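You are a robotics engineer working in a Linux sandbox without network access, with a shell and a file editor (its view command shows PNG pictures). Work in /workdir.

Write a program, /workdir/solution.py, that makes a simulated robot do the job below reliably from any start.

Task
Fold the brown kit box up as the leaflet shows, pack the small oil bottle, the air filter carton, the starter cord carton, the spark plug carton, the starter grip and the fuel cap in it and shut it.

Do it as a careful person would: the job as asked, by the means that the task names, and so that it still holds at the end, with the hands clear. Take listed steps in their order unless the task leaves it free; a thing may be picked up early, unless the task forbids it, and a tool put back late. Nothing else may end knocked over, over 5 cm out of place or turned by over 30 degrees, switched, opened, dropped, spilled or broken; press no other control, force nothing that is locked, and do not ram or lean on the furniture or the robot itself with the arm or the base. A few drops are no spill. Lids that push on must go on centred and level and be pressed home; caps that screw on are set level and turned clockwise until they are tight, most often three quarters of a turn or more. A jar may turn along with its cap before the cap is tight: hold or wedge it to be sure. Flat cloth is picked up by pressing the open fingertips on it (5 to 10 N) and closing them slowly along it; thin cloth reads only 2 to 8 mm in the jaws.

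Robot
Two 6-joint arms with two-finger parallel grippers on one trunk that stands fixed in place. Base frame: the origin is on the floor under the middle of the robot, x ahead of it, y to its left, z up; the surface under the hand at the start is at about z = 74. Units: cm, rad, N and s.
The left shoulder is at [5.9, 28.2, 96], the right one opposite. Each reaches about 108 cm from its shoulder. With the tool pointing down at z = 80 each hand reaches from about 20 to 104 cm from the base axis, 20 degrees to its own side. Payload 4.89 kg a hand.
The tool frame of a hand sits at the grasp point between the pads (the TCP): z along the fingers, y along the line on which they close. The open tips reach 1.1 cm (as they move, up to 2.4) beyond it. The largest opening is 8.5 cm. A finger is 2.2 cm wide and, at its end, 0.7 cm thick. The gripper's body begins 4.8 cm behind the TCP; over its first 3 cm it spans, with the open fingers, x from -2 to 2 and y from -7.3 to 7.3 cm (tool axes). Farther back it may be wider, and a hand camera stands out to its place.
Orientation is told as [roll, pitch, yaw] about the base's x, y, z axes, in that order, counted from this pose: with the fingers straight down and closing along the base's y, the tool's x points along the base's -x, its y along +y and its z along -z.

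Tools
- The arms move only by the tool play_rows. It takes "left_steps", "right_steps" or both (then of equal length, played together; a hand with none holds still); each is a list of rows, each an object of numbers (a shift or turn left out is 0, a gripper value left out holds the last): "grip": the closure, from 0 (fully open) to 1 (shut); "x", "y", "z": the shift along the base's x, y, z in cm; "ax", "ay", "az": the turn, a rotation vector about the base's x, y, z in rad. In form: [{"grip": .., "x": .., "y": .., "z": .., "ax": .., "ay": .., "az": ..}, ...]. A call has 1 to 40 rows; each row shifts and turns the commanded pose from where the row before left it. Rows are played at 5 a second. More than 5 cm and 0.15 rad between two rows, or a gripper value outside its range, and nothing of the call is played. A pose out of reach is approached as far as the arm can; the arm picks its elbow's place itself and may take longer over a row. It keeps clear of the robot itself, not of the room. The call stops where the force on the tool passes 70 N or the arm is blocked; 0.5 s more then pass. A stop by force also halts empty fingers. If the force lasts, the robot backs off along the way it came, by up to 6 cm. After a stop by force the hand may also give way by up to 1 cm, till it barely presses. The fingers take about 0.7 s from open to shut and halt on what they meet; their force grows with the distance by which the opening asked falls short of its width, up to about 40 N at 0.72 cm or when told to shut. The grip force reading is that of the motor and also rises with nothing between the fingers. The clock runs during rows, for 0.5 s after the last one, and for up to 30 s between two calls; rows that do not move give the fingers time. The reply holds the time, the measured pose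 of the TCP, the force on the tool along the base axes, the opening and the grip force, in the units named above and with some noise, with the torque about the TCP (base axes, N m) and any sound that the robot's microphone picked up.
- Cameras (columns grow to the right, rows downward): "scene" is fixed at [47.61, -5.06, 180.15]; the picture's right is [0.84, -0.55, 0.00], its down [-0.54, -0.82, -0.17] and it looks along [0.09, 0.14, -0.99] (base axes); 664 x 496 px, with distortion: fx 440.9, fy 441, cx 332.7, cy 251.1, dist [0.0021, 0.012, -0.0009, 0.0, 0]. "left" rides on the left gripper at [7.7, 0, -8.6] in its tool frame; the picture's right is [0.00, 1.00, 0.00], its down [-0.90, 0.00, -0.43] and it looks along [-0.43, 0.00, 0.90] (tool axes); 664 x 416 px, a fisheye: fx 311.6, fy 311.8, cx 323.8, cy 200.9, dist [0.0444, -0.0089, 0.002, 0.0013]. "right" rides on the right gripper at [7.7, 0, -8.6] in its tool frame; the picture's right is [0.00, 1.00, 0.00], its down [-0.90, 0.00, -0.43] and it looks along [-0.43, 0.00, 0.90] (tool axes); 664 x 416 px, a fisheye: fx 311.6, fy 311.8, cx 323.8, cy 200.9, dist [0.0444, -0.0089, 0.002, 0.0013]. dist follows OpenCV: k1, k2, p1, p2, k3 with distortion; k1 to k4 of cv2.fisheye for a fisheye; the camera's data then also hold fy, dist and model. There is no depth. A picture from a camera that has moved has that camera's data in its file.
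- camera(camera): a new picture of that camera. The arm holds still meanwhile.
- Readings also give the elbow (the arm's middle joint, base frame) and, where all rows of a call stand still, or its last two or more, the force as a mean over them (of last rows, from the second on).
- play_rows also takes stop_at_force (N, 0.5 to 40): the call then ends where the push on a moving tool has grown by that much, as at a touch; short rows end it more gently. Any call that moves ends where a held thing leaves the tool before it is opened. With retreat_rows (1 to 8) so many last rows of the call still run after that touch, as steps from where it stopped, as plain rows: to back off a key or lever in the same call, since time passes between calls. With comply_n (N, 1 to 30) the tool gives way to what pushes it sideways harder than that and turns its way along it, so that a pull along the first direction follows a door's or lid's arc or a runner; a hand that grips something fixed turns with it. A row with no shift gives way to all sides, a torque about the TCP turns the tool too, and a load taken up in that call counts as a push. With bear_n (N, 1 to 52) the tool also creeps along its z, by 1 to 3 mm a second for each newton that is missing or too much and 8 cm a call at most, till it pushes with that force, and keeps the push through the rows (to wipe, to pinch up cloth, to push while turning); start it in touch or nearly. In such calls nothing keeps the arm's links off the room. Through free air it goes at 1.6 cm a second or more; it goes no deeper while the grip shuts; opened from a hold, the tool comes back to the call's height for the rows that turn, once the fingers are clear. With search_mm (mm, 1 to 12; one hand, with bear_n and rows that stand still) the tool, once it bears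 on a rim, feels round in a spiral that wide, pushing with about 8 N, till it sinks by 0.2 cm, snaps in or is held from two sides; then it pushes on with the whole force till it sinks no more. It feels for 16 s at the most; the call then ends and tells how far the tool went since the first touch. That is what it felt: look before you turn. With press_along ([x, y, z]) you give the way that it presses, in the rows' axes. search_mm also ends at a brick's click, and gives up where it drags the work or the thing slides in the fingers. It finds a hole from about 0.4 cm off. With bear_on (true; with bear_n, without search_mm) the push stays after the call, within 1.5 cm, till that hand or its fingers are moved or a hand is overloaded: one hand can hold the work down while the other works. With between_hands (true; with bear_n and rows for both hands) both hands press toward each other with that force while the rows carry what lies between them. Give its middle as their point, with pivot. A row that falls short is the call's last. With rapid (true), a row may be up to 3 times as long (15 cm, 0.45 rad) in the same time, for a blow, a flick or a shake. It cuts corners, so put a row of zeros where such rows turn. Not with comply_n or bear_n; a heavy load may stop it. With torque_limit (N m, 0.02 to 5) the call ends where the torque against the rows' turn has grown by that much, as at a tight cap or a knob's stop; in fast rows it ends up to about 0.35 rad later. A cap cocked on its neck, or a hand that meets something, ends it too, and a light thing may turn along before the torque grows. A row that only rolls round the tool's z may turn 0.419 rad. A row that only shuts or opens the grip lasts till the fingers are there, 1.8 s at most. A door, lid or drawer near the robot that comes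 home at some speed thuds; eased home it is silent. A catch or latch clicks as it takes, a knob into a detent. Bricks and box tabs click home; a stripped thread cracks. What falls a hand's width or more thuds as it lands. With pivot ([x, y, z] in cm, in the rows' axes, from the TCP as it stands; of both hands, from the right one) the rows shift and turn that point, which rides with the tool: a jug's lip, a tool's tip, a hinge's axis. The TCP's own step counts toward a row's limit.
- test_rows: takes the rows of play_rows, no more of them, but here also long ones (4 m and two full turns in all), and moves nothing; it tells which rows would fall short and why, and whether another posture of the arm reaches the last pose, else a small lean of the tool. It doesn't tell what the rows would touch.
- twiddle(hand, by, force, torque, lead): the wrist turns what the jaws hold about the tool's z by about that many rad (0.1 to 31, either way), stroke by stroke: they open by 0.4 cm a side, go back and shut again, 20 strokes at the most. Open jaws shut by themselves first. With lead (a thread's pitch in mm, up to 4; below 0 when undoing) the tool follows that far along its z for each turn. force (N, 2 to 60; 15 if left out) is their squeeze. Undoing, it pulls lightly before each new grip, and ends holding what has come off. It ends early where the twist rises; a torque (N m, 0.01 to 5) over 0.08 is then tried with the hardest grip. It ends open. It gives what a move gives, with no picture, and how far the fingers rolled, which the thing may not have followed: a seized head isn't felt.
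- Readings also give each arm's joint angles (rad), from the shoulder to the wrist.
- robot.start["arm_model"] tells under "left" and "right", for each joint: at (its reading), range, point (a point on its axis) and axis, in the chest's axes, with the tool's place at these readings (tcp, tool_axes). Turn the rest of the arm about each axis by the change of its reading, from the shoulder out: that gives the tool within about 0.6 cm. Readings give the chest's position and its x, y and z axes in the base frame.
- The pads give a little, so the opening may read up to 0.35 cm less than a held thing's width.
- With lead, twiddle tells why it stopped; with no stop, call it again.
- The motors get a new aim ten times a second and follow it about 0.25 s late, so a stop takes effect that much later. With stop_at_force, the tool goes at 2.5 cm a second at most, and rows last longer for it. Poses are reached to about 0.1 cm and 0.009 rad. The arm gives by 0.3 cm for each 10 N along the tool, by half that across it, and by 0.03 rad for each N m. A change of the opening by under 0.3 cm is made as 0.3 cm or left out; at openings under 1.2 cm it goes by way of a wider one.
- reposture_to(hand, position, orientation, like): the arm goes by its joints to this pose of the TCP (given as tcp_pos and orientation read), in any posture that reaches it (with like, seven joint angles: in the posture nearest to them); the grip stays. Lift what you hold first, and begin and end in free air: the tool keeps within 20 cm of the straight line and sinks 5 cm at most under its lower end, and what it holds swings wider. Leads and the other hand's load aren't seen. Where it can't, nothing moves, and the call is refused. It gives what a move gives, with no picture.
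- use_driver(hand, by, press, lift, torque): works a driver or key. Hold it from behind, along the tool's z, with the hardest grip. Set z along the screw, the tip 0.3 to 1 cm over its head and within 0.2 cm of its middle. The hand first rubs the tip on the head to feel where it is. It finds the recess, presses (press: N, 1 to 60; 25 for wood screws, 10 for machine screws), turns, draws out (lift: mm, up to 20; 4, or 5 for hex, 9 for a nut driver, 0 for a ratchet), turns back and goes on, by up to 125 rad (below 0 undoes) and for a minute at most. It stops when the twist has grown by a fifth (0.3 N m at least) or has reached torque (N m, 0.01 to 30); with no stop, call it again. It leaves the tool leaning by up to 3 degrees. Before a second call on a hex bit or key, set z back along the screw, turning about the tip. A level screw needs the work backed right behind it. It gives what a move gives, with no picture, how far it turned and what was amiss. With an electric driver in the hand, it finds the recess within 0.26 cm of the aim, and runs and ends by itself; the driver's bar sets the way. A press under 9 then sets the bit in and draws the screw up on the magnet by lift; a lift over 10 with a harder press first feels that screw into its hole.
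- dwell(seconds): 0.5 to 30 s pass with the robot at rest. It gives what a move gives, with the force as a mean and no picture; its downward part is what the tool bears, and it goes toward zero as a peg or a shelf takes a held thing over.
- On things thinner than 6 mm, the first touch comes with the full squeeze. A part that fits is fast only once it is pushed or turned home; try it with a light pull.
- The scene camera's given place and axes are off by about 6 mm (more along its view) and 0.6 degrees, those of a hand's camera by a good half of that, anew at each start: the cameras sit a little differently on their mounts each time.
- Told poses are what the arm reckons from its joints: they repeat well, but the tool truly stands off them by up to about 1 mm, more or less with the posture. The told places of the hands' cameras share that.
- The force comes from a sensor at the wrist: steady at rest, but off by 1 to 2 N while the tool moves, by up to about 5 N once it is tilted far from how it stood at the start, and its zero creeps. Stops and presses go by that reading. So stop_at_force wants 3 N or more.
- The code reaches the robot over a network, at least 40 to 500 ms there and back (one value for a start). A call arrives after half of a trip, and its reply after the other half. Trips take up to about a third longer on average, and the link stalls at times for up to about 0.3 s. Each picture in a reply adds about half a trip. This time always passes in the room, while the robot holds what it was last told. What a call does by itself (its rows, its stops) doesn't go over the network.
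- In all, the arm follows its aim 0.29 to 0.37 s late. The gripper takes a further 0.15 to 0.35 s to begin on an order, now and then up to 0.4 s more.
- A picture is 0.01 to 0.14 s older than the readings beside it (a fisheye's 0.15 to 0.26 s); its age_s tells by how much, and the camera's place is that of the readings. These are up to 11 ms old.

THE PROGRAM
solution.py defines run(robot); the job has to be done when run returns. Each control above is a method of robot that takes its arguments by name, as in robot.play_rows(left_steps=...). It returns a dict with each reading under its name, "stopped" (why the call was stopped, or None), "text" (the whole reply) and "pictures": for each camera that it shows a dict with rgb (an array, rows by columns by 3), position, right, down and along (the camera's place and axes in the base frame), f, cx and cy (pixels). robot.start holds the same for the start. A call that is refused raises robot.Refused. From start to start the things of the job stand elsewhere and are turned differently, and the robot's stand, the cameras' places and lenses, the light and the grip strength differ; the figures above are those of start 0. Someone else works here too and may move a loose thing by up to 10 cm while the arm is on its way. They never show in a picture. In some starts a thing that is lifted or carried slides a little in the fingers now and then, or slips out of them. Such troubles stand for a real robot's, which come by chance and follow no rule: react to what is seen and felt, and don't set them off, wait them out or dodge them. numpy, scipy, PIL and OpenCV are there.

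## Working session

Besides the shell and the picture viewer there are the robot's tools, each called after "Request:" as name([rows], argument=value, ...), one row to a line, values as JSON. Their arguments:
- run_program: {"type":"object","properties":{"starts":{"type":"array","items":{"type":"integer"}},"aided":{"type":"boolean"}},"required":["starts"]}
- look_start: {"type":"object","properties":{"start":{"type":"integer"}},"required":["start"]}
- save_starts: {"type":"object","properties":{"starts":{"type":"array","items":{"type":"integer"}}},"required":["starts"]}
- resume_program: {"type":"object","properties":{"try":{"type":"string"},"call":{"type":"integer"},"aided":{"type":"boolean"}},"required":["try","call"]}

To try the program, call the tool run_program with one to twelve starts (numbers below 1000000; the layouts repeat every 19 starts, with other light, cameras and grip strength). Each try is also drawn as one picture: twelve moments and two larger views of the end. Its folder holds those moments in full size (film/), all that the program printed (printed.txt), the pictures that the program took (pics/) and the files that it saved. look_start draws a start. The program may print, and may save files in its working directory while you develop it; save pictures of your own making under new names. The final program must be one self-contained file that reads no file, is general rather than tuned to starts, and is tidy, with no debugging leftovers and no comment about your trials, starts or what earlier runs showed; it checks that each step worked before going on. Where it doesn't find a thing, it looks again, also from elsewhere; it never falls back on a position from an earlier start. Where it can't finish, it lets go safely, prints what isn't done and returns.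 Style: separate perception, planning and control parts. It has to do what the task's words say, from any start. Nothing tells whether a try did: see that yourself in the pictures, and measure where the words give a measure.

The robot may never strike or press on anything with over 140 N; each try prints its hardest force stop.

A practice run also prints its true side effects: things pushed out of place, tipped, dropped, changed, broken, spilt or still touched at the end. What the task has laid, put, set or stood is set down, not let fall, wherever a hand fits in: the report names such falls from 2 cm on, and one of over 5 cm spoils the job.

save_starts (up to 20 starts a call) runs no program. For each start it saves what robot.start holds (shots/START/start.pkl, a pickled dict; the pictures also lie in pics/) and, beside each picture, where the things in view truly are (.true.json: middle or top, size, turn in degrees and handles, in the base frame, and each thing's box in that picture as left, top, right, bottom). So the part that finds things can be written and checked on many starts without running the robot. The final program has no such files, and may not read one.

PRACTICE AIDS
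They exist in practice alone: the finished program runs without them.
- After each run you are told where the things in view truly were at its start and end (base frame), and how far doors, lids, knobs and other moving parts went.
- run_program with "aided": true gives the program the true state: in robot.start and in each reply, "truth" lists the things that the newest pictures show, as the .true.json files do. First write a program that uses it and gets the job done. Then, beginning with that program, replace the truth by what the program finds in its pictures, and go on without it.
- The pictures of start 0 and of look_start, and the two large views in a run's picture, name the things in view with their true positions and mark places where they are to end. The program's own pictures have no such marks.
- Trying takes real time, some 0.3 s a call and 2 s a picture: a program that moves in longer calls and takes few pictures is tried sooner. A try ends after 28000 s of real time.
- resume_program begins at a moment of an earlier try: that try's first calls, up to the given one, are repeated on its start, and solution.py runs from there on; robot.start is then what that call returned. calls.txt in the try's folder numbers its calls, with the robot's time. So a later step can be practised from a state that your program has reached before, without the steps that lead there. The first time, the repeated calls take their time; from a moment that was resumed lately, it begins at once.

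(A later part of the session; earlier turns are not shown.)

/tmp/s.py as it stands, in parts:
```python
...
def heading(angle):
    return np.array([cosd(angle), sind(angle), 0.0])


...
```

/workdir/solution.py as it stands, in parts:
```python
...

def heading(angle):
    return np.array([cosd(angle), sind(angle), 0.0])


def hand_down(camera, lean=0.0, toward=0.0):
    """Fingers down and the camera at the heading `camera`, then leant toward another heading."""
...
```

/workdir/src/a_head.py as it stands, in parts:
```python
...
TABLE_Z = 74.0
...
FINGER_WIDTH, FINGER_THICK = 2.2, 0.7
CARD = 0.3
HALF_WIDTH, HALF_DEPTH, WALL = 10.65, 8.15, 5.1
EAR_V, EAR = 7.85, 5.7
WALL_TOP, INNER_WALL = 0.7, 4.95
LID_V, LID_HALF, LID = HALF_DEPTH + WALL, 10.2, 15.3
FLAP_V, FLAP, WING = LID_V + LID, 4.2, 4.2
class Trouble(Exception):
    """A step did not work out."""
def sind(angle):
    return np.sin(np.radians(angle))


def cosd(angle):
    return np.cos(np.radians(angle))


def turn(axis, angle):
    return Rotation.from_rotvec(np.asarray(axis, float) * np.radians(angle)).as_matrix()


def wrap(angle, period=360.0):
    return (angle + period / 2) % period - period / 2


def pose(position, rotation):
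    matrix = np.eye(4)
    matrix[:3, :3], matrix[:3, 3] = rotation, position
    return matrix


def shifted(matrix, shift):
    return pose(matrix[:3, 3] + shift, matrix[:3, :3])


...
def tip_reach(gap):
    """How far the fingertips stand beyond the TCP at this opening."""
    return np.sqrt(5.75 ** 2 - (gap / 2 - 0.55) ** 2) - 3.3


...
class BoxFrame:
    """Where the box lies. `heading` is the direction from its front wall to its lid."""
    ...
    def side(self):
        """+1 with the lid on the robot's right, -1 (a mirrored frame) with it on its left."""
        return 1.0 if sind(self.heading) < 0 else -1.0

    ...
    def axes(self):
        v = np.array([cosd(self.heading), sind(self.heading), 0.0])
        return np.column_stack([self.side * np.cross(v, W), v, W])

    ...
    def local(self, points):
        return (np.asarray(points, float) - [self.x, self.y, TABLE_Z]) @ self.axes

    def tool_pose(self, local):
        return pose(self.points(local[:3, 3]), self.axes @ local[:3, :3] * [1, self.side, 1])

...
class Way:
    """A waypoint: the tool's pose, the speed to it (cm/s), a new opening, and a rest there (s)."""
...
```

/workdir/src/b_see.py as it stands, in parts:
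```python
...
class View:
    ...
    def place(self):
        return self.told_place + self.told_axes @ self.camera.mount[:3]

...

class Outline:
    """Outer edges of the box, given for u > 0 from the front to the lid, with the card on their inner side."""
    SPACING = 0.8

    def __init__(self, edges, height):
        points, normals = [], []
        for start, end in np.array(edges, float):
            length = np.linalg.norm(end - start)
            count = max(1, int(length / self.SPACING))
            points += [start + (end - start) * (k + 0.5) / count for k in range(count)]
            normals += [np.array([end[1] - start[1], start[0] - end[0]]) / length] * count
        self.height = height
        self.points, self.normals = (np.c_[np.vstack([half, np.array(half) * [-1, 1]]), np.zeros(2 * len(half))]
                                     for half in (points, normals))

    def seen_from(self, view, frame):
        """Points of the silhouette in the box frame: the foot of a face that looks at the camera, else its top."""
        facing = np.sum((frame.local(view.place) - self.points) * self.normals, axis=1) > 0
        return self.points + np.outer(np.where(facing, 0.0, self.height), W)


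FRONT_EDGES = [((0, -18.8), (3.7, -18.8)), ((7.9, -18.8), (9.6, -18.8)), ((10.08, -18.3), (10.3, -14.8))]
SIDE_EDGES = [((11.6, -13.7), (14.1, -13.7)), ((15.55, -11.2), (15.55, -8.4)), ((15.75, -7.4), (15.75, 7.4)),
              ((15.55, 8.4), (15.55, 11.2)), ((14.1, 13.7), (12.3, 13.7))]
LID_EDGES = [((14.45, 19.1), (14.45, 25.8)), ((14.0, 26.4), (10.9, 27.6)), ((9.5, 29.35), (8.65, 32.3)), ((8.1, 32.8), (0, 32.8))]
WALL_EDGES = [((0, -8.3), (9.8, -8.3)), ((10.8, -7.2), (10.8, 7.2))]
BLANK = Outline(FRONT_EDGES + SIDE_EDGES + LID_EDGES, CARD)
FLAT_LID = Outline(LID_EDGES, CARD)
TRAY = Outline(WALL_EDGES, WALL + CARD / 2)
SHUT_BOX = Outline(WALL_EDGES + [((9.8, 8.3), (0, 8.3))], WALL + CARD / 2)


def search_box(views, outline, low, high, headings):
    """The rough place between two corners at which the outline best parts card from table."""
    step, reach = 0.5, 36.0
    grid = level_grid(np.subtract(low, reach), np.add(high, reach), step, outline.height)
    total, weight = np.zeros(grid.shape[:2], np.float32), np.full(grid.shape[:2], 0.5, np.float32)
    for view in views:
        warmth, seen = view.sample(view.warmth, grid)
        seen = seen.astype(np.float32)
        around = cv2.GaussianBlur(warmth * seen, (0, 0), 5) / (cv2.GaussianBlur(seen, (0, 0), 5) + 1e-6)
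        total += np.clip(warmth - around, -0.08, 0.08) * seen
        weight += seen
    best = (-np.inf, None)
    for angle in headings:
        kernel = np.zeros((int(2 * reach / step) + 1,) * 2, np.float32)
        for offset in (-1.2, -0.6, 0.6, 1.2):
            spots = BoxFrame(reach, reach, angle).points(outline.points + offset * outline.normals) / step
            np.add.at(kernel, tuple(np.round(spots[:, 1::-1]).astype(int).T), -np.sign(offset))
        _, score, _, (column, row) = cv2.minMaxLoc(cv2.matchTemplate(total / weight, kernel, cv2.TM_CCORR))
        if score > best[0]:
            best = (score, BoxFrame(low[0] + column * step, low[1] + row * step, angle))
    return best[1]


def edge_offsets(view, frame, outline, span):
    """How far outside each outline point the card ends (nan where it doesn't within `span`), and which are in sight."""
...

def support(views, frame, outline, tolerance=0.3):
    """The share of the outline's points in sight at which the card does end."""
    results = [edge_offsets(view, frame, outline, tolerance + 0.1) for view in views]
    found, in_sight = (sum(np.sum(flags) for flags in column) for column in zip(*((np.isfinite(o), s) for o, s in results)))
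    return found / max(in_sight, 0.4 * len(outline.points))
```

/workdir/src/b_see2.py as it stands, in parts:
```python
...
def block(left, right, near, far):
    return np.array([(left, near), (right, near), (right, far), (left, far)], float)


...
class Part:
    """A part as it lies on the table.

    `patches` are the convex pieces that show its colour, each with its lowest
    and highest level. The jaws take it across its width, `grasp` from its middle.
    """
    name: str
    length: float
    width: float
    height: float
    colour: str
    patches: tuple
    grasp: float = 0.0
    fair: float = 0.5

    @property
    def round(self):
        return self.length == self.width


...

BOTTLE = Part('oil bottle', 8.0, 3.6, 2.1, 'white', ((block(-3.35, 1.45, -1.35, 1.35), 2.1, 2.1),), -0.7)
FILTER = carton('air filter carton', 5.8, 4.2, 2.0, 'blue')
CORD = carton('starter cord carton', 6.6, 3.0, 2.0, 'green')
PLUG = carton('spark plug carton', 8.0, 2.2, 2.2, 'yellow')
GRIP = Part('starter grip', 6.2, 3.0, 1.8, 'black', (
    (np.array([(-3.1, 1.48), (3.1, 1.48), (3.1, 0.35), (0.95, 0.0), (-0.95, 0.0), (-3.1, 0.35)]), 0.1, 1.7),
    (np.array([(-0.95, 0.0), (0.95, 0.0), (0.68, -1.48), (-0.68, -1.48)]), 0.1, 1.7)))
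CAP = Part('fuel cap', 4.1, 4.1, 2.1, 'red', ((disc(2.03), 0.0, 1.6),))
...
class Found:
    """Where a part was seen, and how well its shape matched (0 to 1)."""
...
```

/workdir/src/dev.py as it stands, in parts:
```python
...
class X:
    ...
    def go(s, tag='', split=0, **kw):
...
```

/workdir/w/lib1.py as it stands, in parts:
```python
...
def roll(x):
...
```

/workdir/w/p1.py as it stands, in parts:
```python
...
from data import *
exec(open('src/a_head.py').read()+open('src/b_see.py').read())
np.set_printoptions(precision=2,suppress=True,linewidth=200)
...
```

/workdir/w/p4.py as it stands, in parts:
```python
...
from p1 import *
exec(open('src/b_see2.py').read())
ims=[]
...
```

```bash
cd /workdir && python - <<'E'
s=open('src/b_see2.py').read()
s=s.replace("fair: float = 0.5","fair: float = 0.7")
s=s.replace("1.35), 2.1, 2.1),), -0.7)","1.35), 2.1, 2.1),), -0.7, 0.78)")
s=s.replace("(-0.68, -1.48)]), 0.1, 1.7)))","(-0.68, -1.48)]), 0.1, 1.7)), 0.0, 0.75)")
s=s.replace("    and highest level. The jaws take it across its width, `grasp` from its middle.\n","    and highest level. The jaws take it across its width, `grasp` from its middle.\n    A match counts from `fair` on.\n")
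open('src/b_see2.py','w').write(s)

s=open('src/b_see.py').read()
old=s[s.index('class Outline:'):s.index('def search_box')]
new='''class Outline:
    """Outer edges of the box, given for u > 0 from the front to the lid, with the card on their inner side."""

    def __init__(self, edges, height, sides=(1, -1), spacing=0.8):
        points, normals = [], []
        for start, end in np.array(edges, float):
            length = np.linalg.norm(end - start)
            count = max(1, int(length / spacing))
            points += [start + (end - start) * (k + 0.5) / count for k in range(count)]
            normals += [np.array([end[1] - start[1], start[0] - end[0]]) / length] * count
        self.height = height
        self.points, self.normals = (np.vstack([np.c_[np.array(half) * [side, 1], np.zeros(len(half))] for side in sides])
                                     for half in (points, normals))

    def seen_from(self, view, frame):
        """Points of the silhouette in the box frame: the foot of a face that looks at the camera, else its top."""
        facing = np.sum((frame.local(view.place) - self.points) * self.normals, axis=1) > 0
        return self.points + np.outer(np.where(facing, 0.0, self.height), W)


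FRONT_EDGES = [((0, -18.8), (3.7, -18.8)), ((7.9, -18.8), (9.6, -18.8)), ((10.08, -18.3), (10.3, -14.8))]
SIDE_EDGES = [((11.6, -13.7), (14.1, -13.7)), ((15.55, -11.2), (15.55, -8.4)), ((15.75, -7.4), (15.75, 7.4)),
              ((15.55, 8.4), (15.55, 11.2)), ((14.1, 13.7), (12.3, 13.7))]
WING_EDGES = [((14.45, 19.1), (14.45, 25.8)), ((14.0, 26.4), (10.9, 27.6))]
FLAP_EDGES = [((9.5, 29.35), (8.65, 32.3)), ((8.1, 32.8), (0, 32.8))]
FRONT_WALL_EDGES = [((0, -8.3), (9.8, -8.3))]
SIDE_WALL_EDGES = [((10.8, -7.2), (10.8, 7.2))]
RIM = WALL + CARD / 2

BLANK = Outline(FRONT_EDGES + SIDE_EDGES + WING_EDGES + FLAP_EDGES, CARD)
FLAT_FRONT = Outline(FRONT_EDGES, CARD)
FLAT_LID = Outline(WING_EDGES + FLAP_EDGES, CARD)
FLAT_FLAP = Outline(FLAP_EDGES, CARD)
FLAT_WINGS = {su: Outline(WING_EDGES, CARD, (su,)) for su in (1, -1)}
STRAIGHT_EARS = {(su, sv): Outline([sorted([(11.1, 8.8 * sv), (11.1, 11.2 * sv)])], RIM - 0.2, (su,), 0.3)
                 for su in (1, -1) for sv in (1, -1)}
FRONT_WALL = Outline(FRONT_WALL_EDGES, RIM)
TRAY = Outline(FRONT_WALL_EDGES + SIDE_WALL_EDGES, RIM)
SHUT_BOX = Outline(FRONT_WALL_EDGES + SIDE_WALL_EDGES + [((9.8, 8.3), (0, 8.3))], RIM)


'''
s=s.replace(old,new)
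old=s[s.index('def support('):]
new='''def support(views, frame, outline, tolerance=0.3):
    """The share of the outline's points in sight at which the card does end."""
    results = [edge_offsets(view, frame, outline, tolerance + 0.1) for view in views]
    found = sum(np.isfinite(offsets).sum() for offsets, _ in results)
    return found / max(sum(in_sight.sum() for _, in_sight in results), 0.4 * len(outline.points))
'''
s=s.replace(old,new)
open('src/b_see.py','w').write(s)
E
cat > src/c_plan.py <<'E'


# ----------------------------------------------------------------------------
# Planning: poses of the hand
# ----------------------------------------------------------------------------

def hand_down(camera, lean=0.0, toward=0.0):
    """Fingers down and the camera at the heading `camera`, then leant toward another heading."""
    x = heading(camera)
    upright = np.column_stack([x, np.cross(-W, x), -W])
    return turn(np.cross(W, heading(toward)), lean) @ upright


def half_span(rotation, direction, gap=0.0):
    """How far the fingertips spread from their middle in a direction."""
    x, y, _ = np.abs(direction @ rotation)
    return x * FINGER_WIDTH / 2 + y * (gap / 2 + FINGER_THICK)


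def tips_at(point, rotation, gap=0.0):
    """The pose that has the fingertips' middle over a point and their lowest corner at its height."""
    middle = np.asarray(point, float) + W * half_span(rotation, W, gap)
    return pose(middle - rotation[:, 2] * tip_reach(gap), rotation)


def above(matrix, height):
    """The same pose with the TCP at this height."""
    return shifted(matrix, W * (height - matrix[2, 3]))


def outward(hand):
    """The sign of y on a hand's own side."""
    return 1 if hand == 'left' else -1


SURVEYS = (  # rounds of the left hand's stations: x, y, z and the camera's heading
    ((70, 22, 110, 270), (60, 24, 112, 180), (70, 32, 110, 90)),
    ((52, 40, 108, 180), (82, 38, 108, 180), (66, 42, 108, 100)),
    ((72, 18, 116, 200), (50, 30, 110, 250), (84, 26, 108, 130)))
FRONT_LOOK = pose((0.0, -9.0, 28.0), hand_down(-90))
LID_LOOK = pose((0.0, 19.5, 28.0), hand_down(90))


def survey_pose(hand, station):
    x, y, z, camera = station
    return pose((x, y * outward(hand), z), hand_down(camera * outward(hand)))


def parking_pose(hand, frame):
    return pose((frame.x + 2, 42 * outward(hand), TABLE_Z + 24), hand_down(135 * outward(hand)))


# ----------------------------------------------------------------------------
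# Planning: room to work (base frame)
# ----------------------------------------------------------------------------

BLANK_MIDDLE = 7.0 * V
FINGER_SPOTS = [(su * u, v, 0.0) for su in (1, -1) for u, v in ((17.6, 0.0), (17.6, 4.0), (16.3, 25.5), (2.0, -24.0), (2.0, 35.0))]


def working_frame(frame, table_edge):
    """The nearest place at which the blank lies square to the robot, in reach and clear of the leaflet."""
    middle = np.clip(frame.points(BLANK_MIDDLE)[1] * frame.side, -7.0, 1.0)
    return BoxFrame(table_edge + 14.5, (middle + BLANK_MIDDLE[1]) * frame.side, -90.0 * frame.side)


def well_placed(frame, goal):
    return abs(frame.x - goal.x) < 1.2 and abs(frame.y - goal.y) < 2.0 and abs(wrap(frame.heading - goal.heading)) < 3.5


def frames_between(start, goal, count, share=1.0):
    """The blank's places on its way, as it slides and turns about its middle."""
    frames = []
    for part in np.linspace(0, share, count + 1)[1:]:
        angle = start.heading + part * wrap(goal.heading - start.heading)
        middle = (1 - part) * start.points(BLANK_MIDDLE) + part * goal.points(BLANK_MIDDLE)
        frames.append(BoxFrame(*(middle - BLANK_MIDDLE[1] * heading(angle))[:2], angle))
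    return frames


def working_area(start, goal):
    """The polygon that the blank sweeps and the fingers need round it."""
    points = [frame.points(BLANK.points) for frame in [start] + frames_between(start, goal, 4)] + [goal.points(FINGER_SPOTS)]
    return cv2.convexHull(np.vstack(points)[:, :2].astype(np.float32))


def clearance(area, part, found):
    """How far a part lies outside a polygon."""
    corners = block(-part.length / 2, part.length / 2, -part.width / 2, part.width / 2) @ turn(W, found.heading)[:2, :2].T + found.xy
    return min(-cv2.pointPolygonTest(area, tuple(map(float, corner)), True) for corner in np.vstack([corners, (corners + np.roll(corners, 1, 0)) / 2]))


def free_spot(area, table_edge, part, found, others):
    """The nearest place for a part, on its own side, that is clear of the working area and the other parts."""
    spots = [Found(table_edge + x, y * np.sign(found.y), found.heading, found.match) for x in range(7, 31) for y in range(20, 53)]
    spots.sort(key=lambda spot: np.linalg.norm(spot.xy - found.xy))
    for room, spacing in ((4.5, 9.5), (3.0, 8.0)):
        for spot in spots:
            if all(np.linalg.norm(spot.xy - other.xy) > spacing for other in others) and clearance(area, part, spot) > room:
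                return spot
    raise Trouble(f'no free spot for the {part.name}')


# ----------------------------------------------------------------------------
# Planning: taking and placing the parts (base frame)
# ----------------------------------------------------------------------------

SLOTS = {  # u, v and the direction of the part's length
    BOTTLE: (-4.5, 3.0, 0), FILTER: (6.2, 2.6, 0), CORD: (-5.8, -2.85, 90),
    PLUG: (1.8, -2.15, 90), GRIP: (6.1, -3.05, 90), CAP: (-1.8, -2.3, 0)}
FREE_FLOOR = (1.4, 5.2)
GRASP_LEVEL = 0.5
UPRIGHT_REACH = 89.0


@dataclass(frozen=True)
class Grasp:
    """How a hand takes a part: the tool's pose, and how far the part's middle lies from it toward the camera."""
    hand: str
    part: Part
    pose: np.ndarray
    offset: float
    floor: float

    @property
    def upright(self):
        return self.pose[2, 2] < -0.9999

    @property
    def hover(self):
        return shifted(self.pose, -10.0 * self.pose[:3, 2])


def plan_grasp(hand, part, found, floor):
    """Across the part's width, with the camera turned away from the leaflet and the hand leant where reach is short."""
    liked = 150 * outward(hand)
    camera = liked if part.round else liked + wrap(found.heading - liked, 180)
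    point = np.r_[found.xy, TABLE_Z + floor + GRASP_LEVEL] + part.grasp * heading(found.heading)
    back = np.array([6.0, 42.0 * outward(hand)]) - point[:2]
    lean = np.clip((np.linalg.norm(back) - UPRIGHT_REACH) * 2.6, 0, 30)
    rotation = hand_down(camera, lean, np.degrees(np.arctan2(back[1], back[0])))
    if lean:
        point[2] -= GRASP_LEVEL / 2
    return Grasp(hand, part, tips_at(point, rotation, part.width), -part.grasp * cosd(found.heading - camera), floor)


def slot_pose(grasp, frame):
    """The tool's pose with the part on the box's floor at its own place."""
    u, v, direction = SLOTS[grasp.part]
    camera = direction * (1 if grasp.hand == frame.lid_hand else -1)
    point = np.array([u, v, CARD + GRASP_LEVEL]) - grasp.offset * heading(camera)
    return frame.tool_pose(tips_at(point, hand_down(camera), grasp.part.width))


def route(start, end, height, table_edge):
    """From one pose to over another at a height over the table, keeping in front of the leaflet."""
    start, end = above(start, max(start[2, 3], TABLE_Z + height)), above(end, TABLE_Z + height)
    if np.linalg.norm(start[:2, 3] - end[:2, 3]) < 8:
        return [Way(start), Way(end)]
    leave, arrive = (shifted(matrix, U * min(0.0, table_edge + 28 - matrix[0, 3])) for matrix in (start, end))
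    return [Way(start), Way(leave), Way(arrive), Way(end)]


# ----------------------------------------------------------------------------
# Planning: the folds (box frame)
# ----------------------------------------------------------------------------

RUB_GAP, RUB_PRESS = 7.0, 0.55


@dataclass(frozen=True)
class Panel:
    """A panel that hinges at `crease` (on the table) and lies along `out` while it is flat."""
    crease: np.ndarray
    out: np.ndarray
    length: float
    camera: float

    def finger(self, rotation, distance, height):
        """Shut fingers with their leading face this far out from the crease."""
        return tips_at(self.crease + self.out * (distance + half_span(rotation, self.out)) + W * height, rotation)

    def pad(self, distance):
        """Open jaws across the panel, the outer finger's pad on the table this far out and the other clear of the card."""
        rotation = hand_down(self.camera, 4.0, np.degrees(np.arctan2(self.out[1], self.out[0])))
        return tips_at(self.crease + self.out * (distance - RUB_GAP / 2) - W * 0.1, rotation, RUB_GAP)

    def approach(self, height):
        """Comes down to the table beside the flat panel and closes in on its edge."""
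        beside = self.pad(self.length + 0.9)
        return [Way(above(beside, height), gap=RUB_GAP, rest=0.2), Way(above(beside, 4)), Way(beside, 10), Way(self.pad(self.length - 0.2), 4)]

    def rub_up(self, start, end):
        """The arc from `start` along which the pad, pressed toward the crease, takes the edge up by friction."""
        radius = self.length - RUB_PRESS
        return [Way(shifted(start, radius * (self.out * (cosd(angle) - 1) + W * sind(angle))), 2.0 if angle < 45 else 3.5)
                for angle in range(8, end + 1, 8)]

    def let_back(self, arc):
        """Follows the edge back down the arc and leaves it."""
        return [Way(way.pose, 10) for way in arc[-2:5:-2]] + [Way(shifted(arc[4].pose, self.out * 0.3 + W * 0.3), 10),
                                                              Way(shifted(arc[2].pose, self.out * 1.8 + W * 0.6), 10)]

    def push_at(self, rotation, angle, press=0.0, overlap=1.1):
        """The pose that holds the panel at an angle, with the fingers reaching below its edge."""
        reach = self.length if angle <= 90 else self.length - overlap
        distance = reach * cosd(angle) + CARD / 2 * sind(angle) - press
        height = CARD / 2 * (1 - cosd(angle)) + reach * sind(angle) - (overlap if angle <= 90 else 0)
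        return self.finger(rotation, distance, max(height, 0.0))

    def push_over(self, now, rotation, end, hold, back):
        """Takes a panel that stands a little open on to the angle `end`, holds it there to set the crease and eases it back."""
        start = self.push_at(rotation, 16, -1.0)
        ways = [Way(above(now, 8)), Way(above(start, 8), gap=0.0), Way(start, 10)]
        ways += [Way(self.push_at(rotation, angle, np.interp(angle, [29, 75], [0.35, 0.0])), 7)
                 for angle in np.linspace(16, end, int((end - 16) / 11) + 2)]
        ways += [Way(ways[-1].pose, rest=hold)] + [Way(self.push_at(rotation, angle), 10) for angle in np.linspace(end, back, 5)[1:]]
        return ways + [Way(above(ways[-1].pose, 11))]


def side_panel(su, v):
    return Panel(np.array([su * HALF_WIDTH, v, 0.0]), su * U, WALL, 90)


def wing_panel(su, v):
    return Panel(np.array([su * LID_HALF, v, 0.0]), su * U, WING, 90)


INNER_PANEL = Panel(-LID_V * V, -V, WALL_TOP + INNER_WALL, 0)
FLAP_PANEL = Panel(FLAP_V * V, V, FLAP, 0)


def plan_press(point, rotation, press, gap=0.0, level=CARD):
    """Bears down on the card with the fingertips."""
    touch = tips_at(np.r_[point, level], rotation, gap)
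    return [Way(above(touch, 11), gap=gap), Way(shifted(touch, W * 0.6)), Way(shifted(touch, -W * press), 5)]


def plan_ear(su, sv, pinch=1.7):
    """Sweeps an ear round with one finger and pinches it toward its side, so that it sets square."""
    rotation, gap, radius, height = hand_down(90 * sv), 5.0, 3.0, 2.8

    def jaws(across, along, width):
        return tips_at([su * (HALF_WIDTH + across), sv * (EAR_V + along), height], rotation, width)

    def sweeping(angle):
        return jaws(0.2 + gap / 2 + FINGER_THICK * cosd(angle) - radius * sind(angle), radius * cosd(angle) + FINGER_WIDTH / 2, gap)

    start = shifted(sweeping(0), su * U * 2.5)
    ways = [Way(above(start, 10), gap=gap), Way(start)]
    ways += [Way(sweeping(angle), 9) for angle in (0, 25, 50, 75, 90)]
    ways += [Way(jaws(-0.3, -0.1, gap), 7), Way(jaws(-1.6, -0.4, gap), 7, rest=0.4)]
    ways += [Way(jaws(-1.0, -1.3, 3.2), 5, gap=3.2), Way(jaws(0.35 - pinch / 2, -2.3, pinch), 3, gap=pinch, rest=2.0)]
    return ways + [Way(above(ways[-1].pose, 10), 12)]


def slope(angle):
    """The direction of a front panel that stands at this angle to its flat place."""
    return -V * cosd(angle) + W * sind(angle)


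def wall_top(angle):
    return np.array([0.0, -HALF_DEPTH, CARD / 2]) + WALL * slope(angle)


def forking(wall, bend, depth=2.2, gap=CARD):
    """The jaws round the inner wall, their tips `depth` from the front wall's top."""
    tips = wall_top(wall) + depth * slope(wall + bend)
    rotation = hand_down(0, 90 - wall - bend, -90)
    return pose(tips - rotation[:, 2] * tip_reach(gap), rotation)


def plan_fork():
    """Takes the curled-up inner wall between the fingers."""
    return [Way(above(forking(0, 48, 8, 3), 11), gap=3.0), Way(forking(0, 48, 8, 3), rest=0.4), Way(forking(0, 48, 2.35, 3), 10),
            Way(forking(0, 48, 2.2, 1.5), gap=1.5, rest=0.6), Way(forking(0, 48), gap=0.0, rest=0.8)]


def plan_front_crease():
    """Stands the front wall up by the inner wall to set its crease, eases it back and lets go."""
    ways = [Way(forking(wall, bend), 6) for wall, bend in ((10, 45), (20, 40), (35, 35), (50, 27), (65, 20), (80, 12), (88, 8))]
    ways += [Way(ways[-1].pose, rest=3.0), Way(forking(70, 20), 8), Way(forking(52, 28), 8, rest=0.4)]
    return ways + [Way(forking(52, 28, 2.2, 4.5), gap=4.5, rest=0.6), Way(forking(52, 28, 7.5, 4.5), 12)]


def rolling(wall, bend, lean, gap, radius):
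    """The inner finger's tip on the inner wall, which is bent from the front wall by `bend`."""
    rotation = hand_down(0, lean, -90)
    along, normal = slope(wall + bend), slope(wall + bend - 90)
    contact = wall_top(wall) + WALL_TOP * slope(wall + min(bend, 90)) + (radius - WALL_TOP) * along + CARD / 2 * normal
    inward = -rotation[:, 1]
    corner = gap / 2 + (FINGER_THICK if inward @ normal < 0 else 0)
    return pose(contact - inward * corner - rotation[:, 2] * tip_reach(gap), rotation)


def plan_roll():
    """Rolls the inner wall over the ears with one finger, the other backing the front wall, and squeezes the two walls."""
    start = shifted(rolling(45, 32, 15, 4.5, 4.1), -V * 2.2)
    ways = [Way(above(start, 14.5), gap=4.5), Way(start, rest=0.4)]
    ways += [Way(rolling(wall, bend, lean, 4.5, radius), 6) for wall, bend, lean, radius in (
        (50, 35, 15, 4.1), (62, 42, 15, 4.1), (77, 48, 18, 4.1), (89, 54, 20, 4.1), (90, 67, 20, 4.1),
        (90, 80, 20, 4.1), (90, 93, 20, 4.1), (90, 108, 15, 4.2), (90, 124, 8, 4.4))]
    ways += [Way(ways[-1].pose, rest=0.4), Way(rolling(90, 143, 0, 3.8, 5.2), 4, gap=3.8), Way(rolling(90, 156, 0, 2.9, 5.2), 3, gap=2.9, rest=1.0)]
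    squeeze = rolling(90, 156, 0, 1.6, 5.2)
    return ways + [Way(shifted(squeeze, V * (-7.5 - squeeze[1, 3])), 2, gap=0.0, rest=2.0)]


def rising(angle):
    """The direction of a back panel that is turned by this angle from its flat place."""
    return V * cosd(angle) + W * sind(angle)


def lid_hinge(wall):
    return np.array([0.0, HALF_DEPTH, CARD / 2]) + WALL * rising(wall)


def pinching(wall, lid, flap, depth=2.0, gap=CARD):
    """The jaws round the flap, their tips `depth` from its crease."""
    tips = lid_hinge(wall) + LID * rising(wall + lid) + depth * rising(wall + lid + flap)
    rotation = hand_down(0, 90 - wall - lid - flap, 90)
    return pose(tips - rotation[:, 2] * tip_reach(gap), rotation)


def plan_pinch():
    """Takes the creased flap between the fingers."""
    start = pinching(0, 0, 57, 8, 2.4)
    return [Way(above(start, 12), gap=2.4), Way(start, rest=0.4), Way(pinching(0, 0, 57, 2.0, 2.4), 8, rest=0.4),
            Way(pinching(0, 0, 57), gap=0.0, rest=0.8)]


def plan_back_crease():
    """Stands the back wall up by the flap to set its crease, eases it back and lets go."""
    ways = [Way(pinching(wall, np.interp(wall, [25, 60], [0, 7]), np.interp(wall, [0, 90], [57, 16])), 8)
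            for wall in (8, 16, 24, 32, 40, 48, 56, 64, 72, 80, 87)]
    ways += [Way(ways[-1].pose, rest=2.4)] + [Way(pinching(wall, 8, flap), 12) for wall, flap in ((75, 30), (62, 40), (50, 48))]
    return ways + [Way(ways[-1].pose, rest=0.4), Way(pinching(50, 8, 48, 2.0, 4), gap=4.0, rest=0.6), Way(pinching(50, 8, 48, 7, 4), 12)]


def closing(wall, lid, radius, lean, gap=8.3):
    """The front one of the open fingertips on the lid's outer face, `radius` from its hinge."""
    normal, rotation = rising(wall + lid - 90), hand_down(0, lean, 90)
    contact = lid_hinge(wall) + radius * rising(wall + lid) + CARD / 2 * normal
    corner = gap / 2 + (FINGER_THICK if rotation[:, 1] @ normal < 0 else 0)
    return pose(contact - rotation[:, 1] * corner - rotation[:, 2] * tip_reach(gap), rotation)


def straddling(lid, gap=8.3):
    """One fingertip on the lid and the other behind the back wall."""
    lean = np.interp(lid, [50, 64, 90], [45, 38, 18])
    return closing(90, lid, (gap * cosd(lean) - 0.15) / sind(lid), lean, gap)


def plan_lid_push(now):
    """From behind the raised lid, pushes the back wall upright and the lid most of the way down."""
    start = closing(34, 0, 12, 50)
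    ways = [Way(shifted(now, V * 12), gap=8.3), Way(shifted(start, V * 5 + W * 4)), Way(start, rest=0.4)]
    ways += [Way(closing(*stage), 10) for stage in ((50, 3, 12, 50), (62, 4, 12, 48), (76, 5, 12, 45), (90, 5, 12, 45),
                                                    (90, 15, 11.5, 45), (90, 25, 10, 45), (90, 36, 8.5, 45))]
    return ways + [Way(straddling(lid), 5) for lid in (50, 56, 62)]


def tucking(lid, flap, overlap):
    """The side of the shut fingers on the flap's edge, their tips `overlap` beyond it."""
    rotation = hand_down(0, 22, -90)
    edge = lid_hinge(90) + LID * rising(90 + lid) + FLAP * rising(90 + lid + flap) + CARD / 2 * rising(lid + flap)
    return pose(edge + rotation[:, 1] * FINGER_THICK + rotation[:, 2] * (overlap - tip_reach(0)), rotation)
E
python - <<'E'
s=open('/workdir/src/a_head.py').read()
s=s.replace('''def turn(axis''','''def heading(angle):
    return np.array([cosd(angle), sind(angle), 0.0])


def turn(axis''')
s=s.replace("v = np.array([cosd(self.heading), sind(self.heading), 0.0])\n","v = heading(self.heading)\n")
open('/workdir/src/a_head.py','w').write(s)
E
grep -n "u0\|4.0)" src/c_plan.py | head; cat runs/037_start4/log.txt | cut -c1-170 | head -20;  cat runs/036_start4/log.txt | cut -c1-170 | head -14
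```

```text
58:FINGER_SPOTS = [(su * u, v, 0.0) for su in (1, -1) for u, v in ((17.6, 0.0), (17.6, 4.0), (16.3, 25.5), (2.0, -24.0), (2.0, 35.0))]
/workdir/runs/037_start4
#1 up 282s L(0.3,2.7,8.6) F(1,-0,-0) g0.0/27 R(0.1,28.9,25.9) F(0,1,1) g8.3/0 bw=34 rbe=89 wt=92 lbe=87 iw=87 rs=89 ls=89 lf=50 rfe=90 lid=0 box=(65.0, 8.6, 74.1, -180.0,
#2 hold 285s L(0.0,-9.7,7.0) F(2,-1,10) g0.0/28 R(0.1,26.5,6.6) F(4,1,0) g8.3/0 lf=50 lid=0 rlw=98 llw=96 bw=37
#3 push0 288s R(0.0,11.6,14.6) F(3,1,0) g8.3/0 lid=6 lf=50 bw=88 lbe=89 box=(65.0, 8.6, 74.2, -180.0, 0)
#4 push4 290s R(0.0,7.6,9.7) F(2,1,2) g8.3/0 lid=33 bw=90 rbe=90 lbe=90 lf=50 box=(65.0, 8.6, 74.1, -180.0, 0)
#5 lower0 292s R(0.0,6.2,7.7) F(3,0,3) g8.3/2 lid=53 bw=90 lf=50
#6 lower2 292s R(0.1,5.9,7.1) F(3,0,3) g8.3/2 bw=90 lid=59 lf=50
#7 away 294s L(0.1,-13.0,13.8) F(1,-1,-1) g0.0/28 bw=90 lid=60 lf=50
#8 totuck 295s L(0.1,-9.3,14.4) F(1,-1,0) g0.0/28 lf=50 bw=90 lid=59 box=(65.0, 8.7, 74.1, -180.0, 0)
#9 tuck0 297s L(0.0,-9.1,11.5) F(1,-1,2) g0.0/28 lf=62 lid=67 bw=90 box=(65.1, 8.2, 74.2, 180.0, 0)
#10 tuck3 298s L(-0.0,-8.2,11.2) F(1,-6,3) g0.0/27 lf=81 lid=72 bw=85 lbe=89 rbe=89 box=(65.1, 8.3, 74.1, 180.0, 0)
#11 down67 300s L(-0.0,-8.6,9.9) F(1,-5,2) g0.0/27 R(0.0,5.8,6.8) F(3,4,2) g8.4/3 lf=83 lid=76 bw=86 rlw=97 llw=95
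#12 down72 301s L(0.0,-8.8,9.1) F(0,-4,6) g0.0/27 R(0.0,5.6,6.6) F(1,4,3) g8.4/3 lf=83 lid=78 bw=86
#13 down77 302s L(-0.1,-9.1,8.3) F(1,-6,7) g0.0/28 R(0.0,5.4,6.4) F(3,6,5) g8.5/5 lf=83 lid=78 bw=86
#14  shot scene lf=83 lid=78 bw=86 fw=90
#15 back 304s L(0.0,-11.0,13.0) F(1,-0,-0) g0.0/28 lid=77 bw=89 lf=50 lbe=90 rbe=90 fw=89 box=(65.1, 8.4, 74.1, 180.0, 0)
#16 shut 306s R(0.0,4.7,5.6) F(2,1,2) g8.3/1 !! stopped in row 2 (right hand): the held thing left the tool; the commanded pose is now the measured  lid=86 bw=90 lf=36 fw
#17  307s R(0.0,4.7,5.5) F(3,2,7) g8.4/3 bw=90 lid=86 lf=35 fw=89
#18 press 311s L(0.0,-8.5,7.5) F(5,2,21) g0.0/28 lf=0 bw=89 lid=90 box=(65.1, 8.6, 74.2, 180.0, 0)
#19 off 313s L(0.0,-8.6,16.1) F(1,-1,-0) g0.0/28 R(0.0,10.8,15.1) F(2,0,0) g8.3/0 lf=23 lid=64 bw=83 rbe=89 lbe=89 box=(65.2, 8.0, 74.1, 180.0, 0)
/workdir/runs/036_start4
#1 hold 259s L(0.1,2.7,2.3) F(16,-1,61) g0.0/27 bw=0 rbe=89 lbe=87 lf=57 iw=87 rs=89 wt=92 ls=89 rfe=90 lid=0 box=(64.9, 8.5, 74.1, 180.0, 0)
#2 tolid 262s R(-0.0,31.0,3.9) F(3,1,0) g2.4/0 lf=57 bw=0 lid=0 box=(65.0, 8.5, 74.1, 180.0, 0)
#3 pinch 264s R(-0.1,30.9,3.9) F(3,1,1) g0.3/30 lf=57 bw=0 lid=0
#4 raise0 266s R(-0.1,28.2,12.6) F(-3,-2,-2) g0.3/31 lf=43 bw=16 lid=10
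#5 raise3 268s R(-0.1,21.0,20.5) F(-4,-1,-4) g0.3/31 lf=34 bw=44 lid=10
#6 raise6 271s R(-0.1,11.7,24.3) F(-6,1,-2) g0.3/31 lf=25 bw=71 lbe=88 lid=8
#7 raise9 272s R(-0.1,5.8,24.7) F(-6,2,-1) g0.3/31 lf=18 bw=87 lbe=89 lid=7 box=(65.1, 8.5, 74.1, 180.0, 0)
#8 rest 274s R(-0.1,5.8,24.7) F(-7,2,-1) g0.3/30 lf=18 bw=87 lid=7
#9 back 277s R(-0.1,18.3,21.3) F(-5,-1,-3) g0.3/30 lf=50 bw=54 lbe=87 lid=3
#10 open 280s R(0.0,16.9,25.9) F(-0,0,-0) g4.0/0 bw=34 lf=50 lid=0
#11 hold 283s L(0.1,-8.6,7.3) F(9,2,38) g0.0/28 R(-0.1,25.8,7.6) F(3,0,0) g8.3/0 wt=95 iw=84 lid=0 lf=50 rlw=98 llw=96 rs=90 ls=90 bw=39 box=(65.0, 8.6, 74.2, -180.0, 0)
#12 push0 285s R(-0.1,19.8,12.7) F(3,1,-0) g8.3/0 lid=3 lf=50 bw=62 box=(65.1, 8.6, 74.2, -180.0, 1)
#13 push2 288s R(-0.0,11.5,14.7) F(3,1,1) g8.3/0 lid=6 lf=50 bw=88
```

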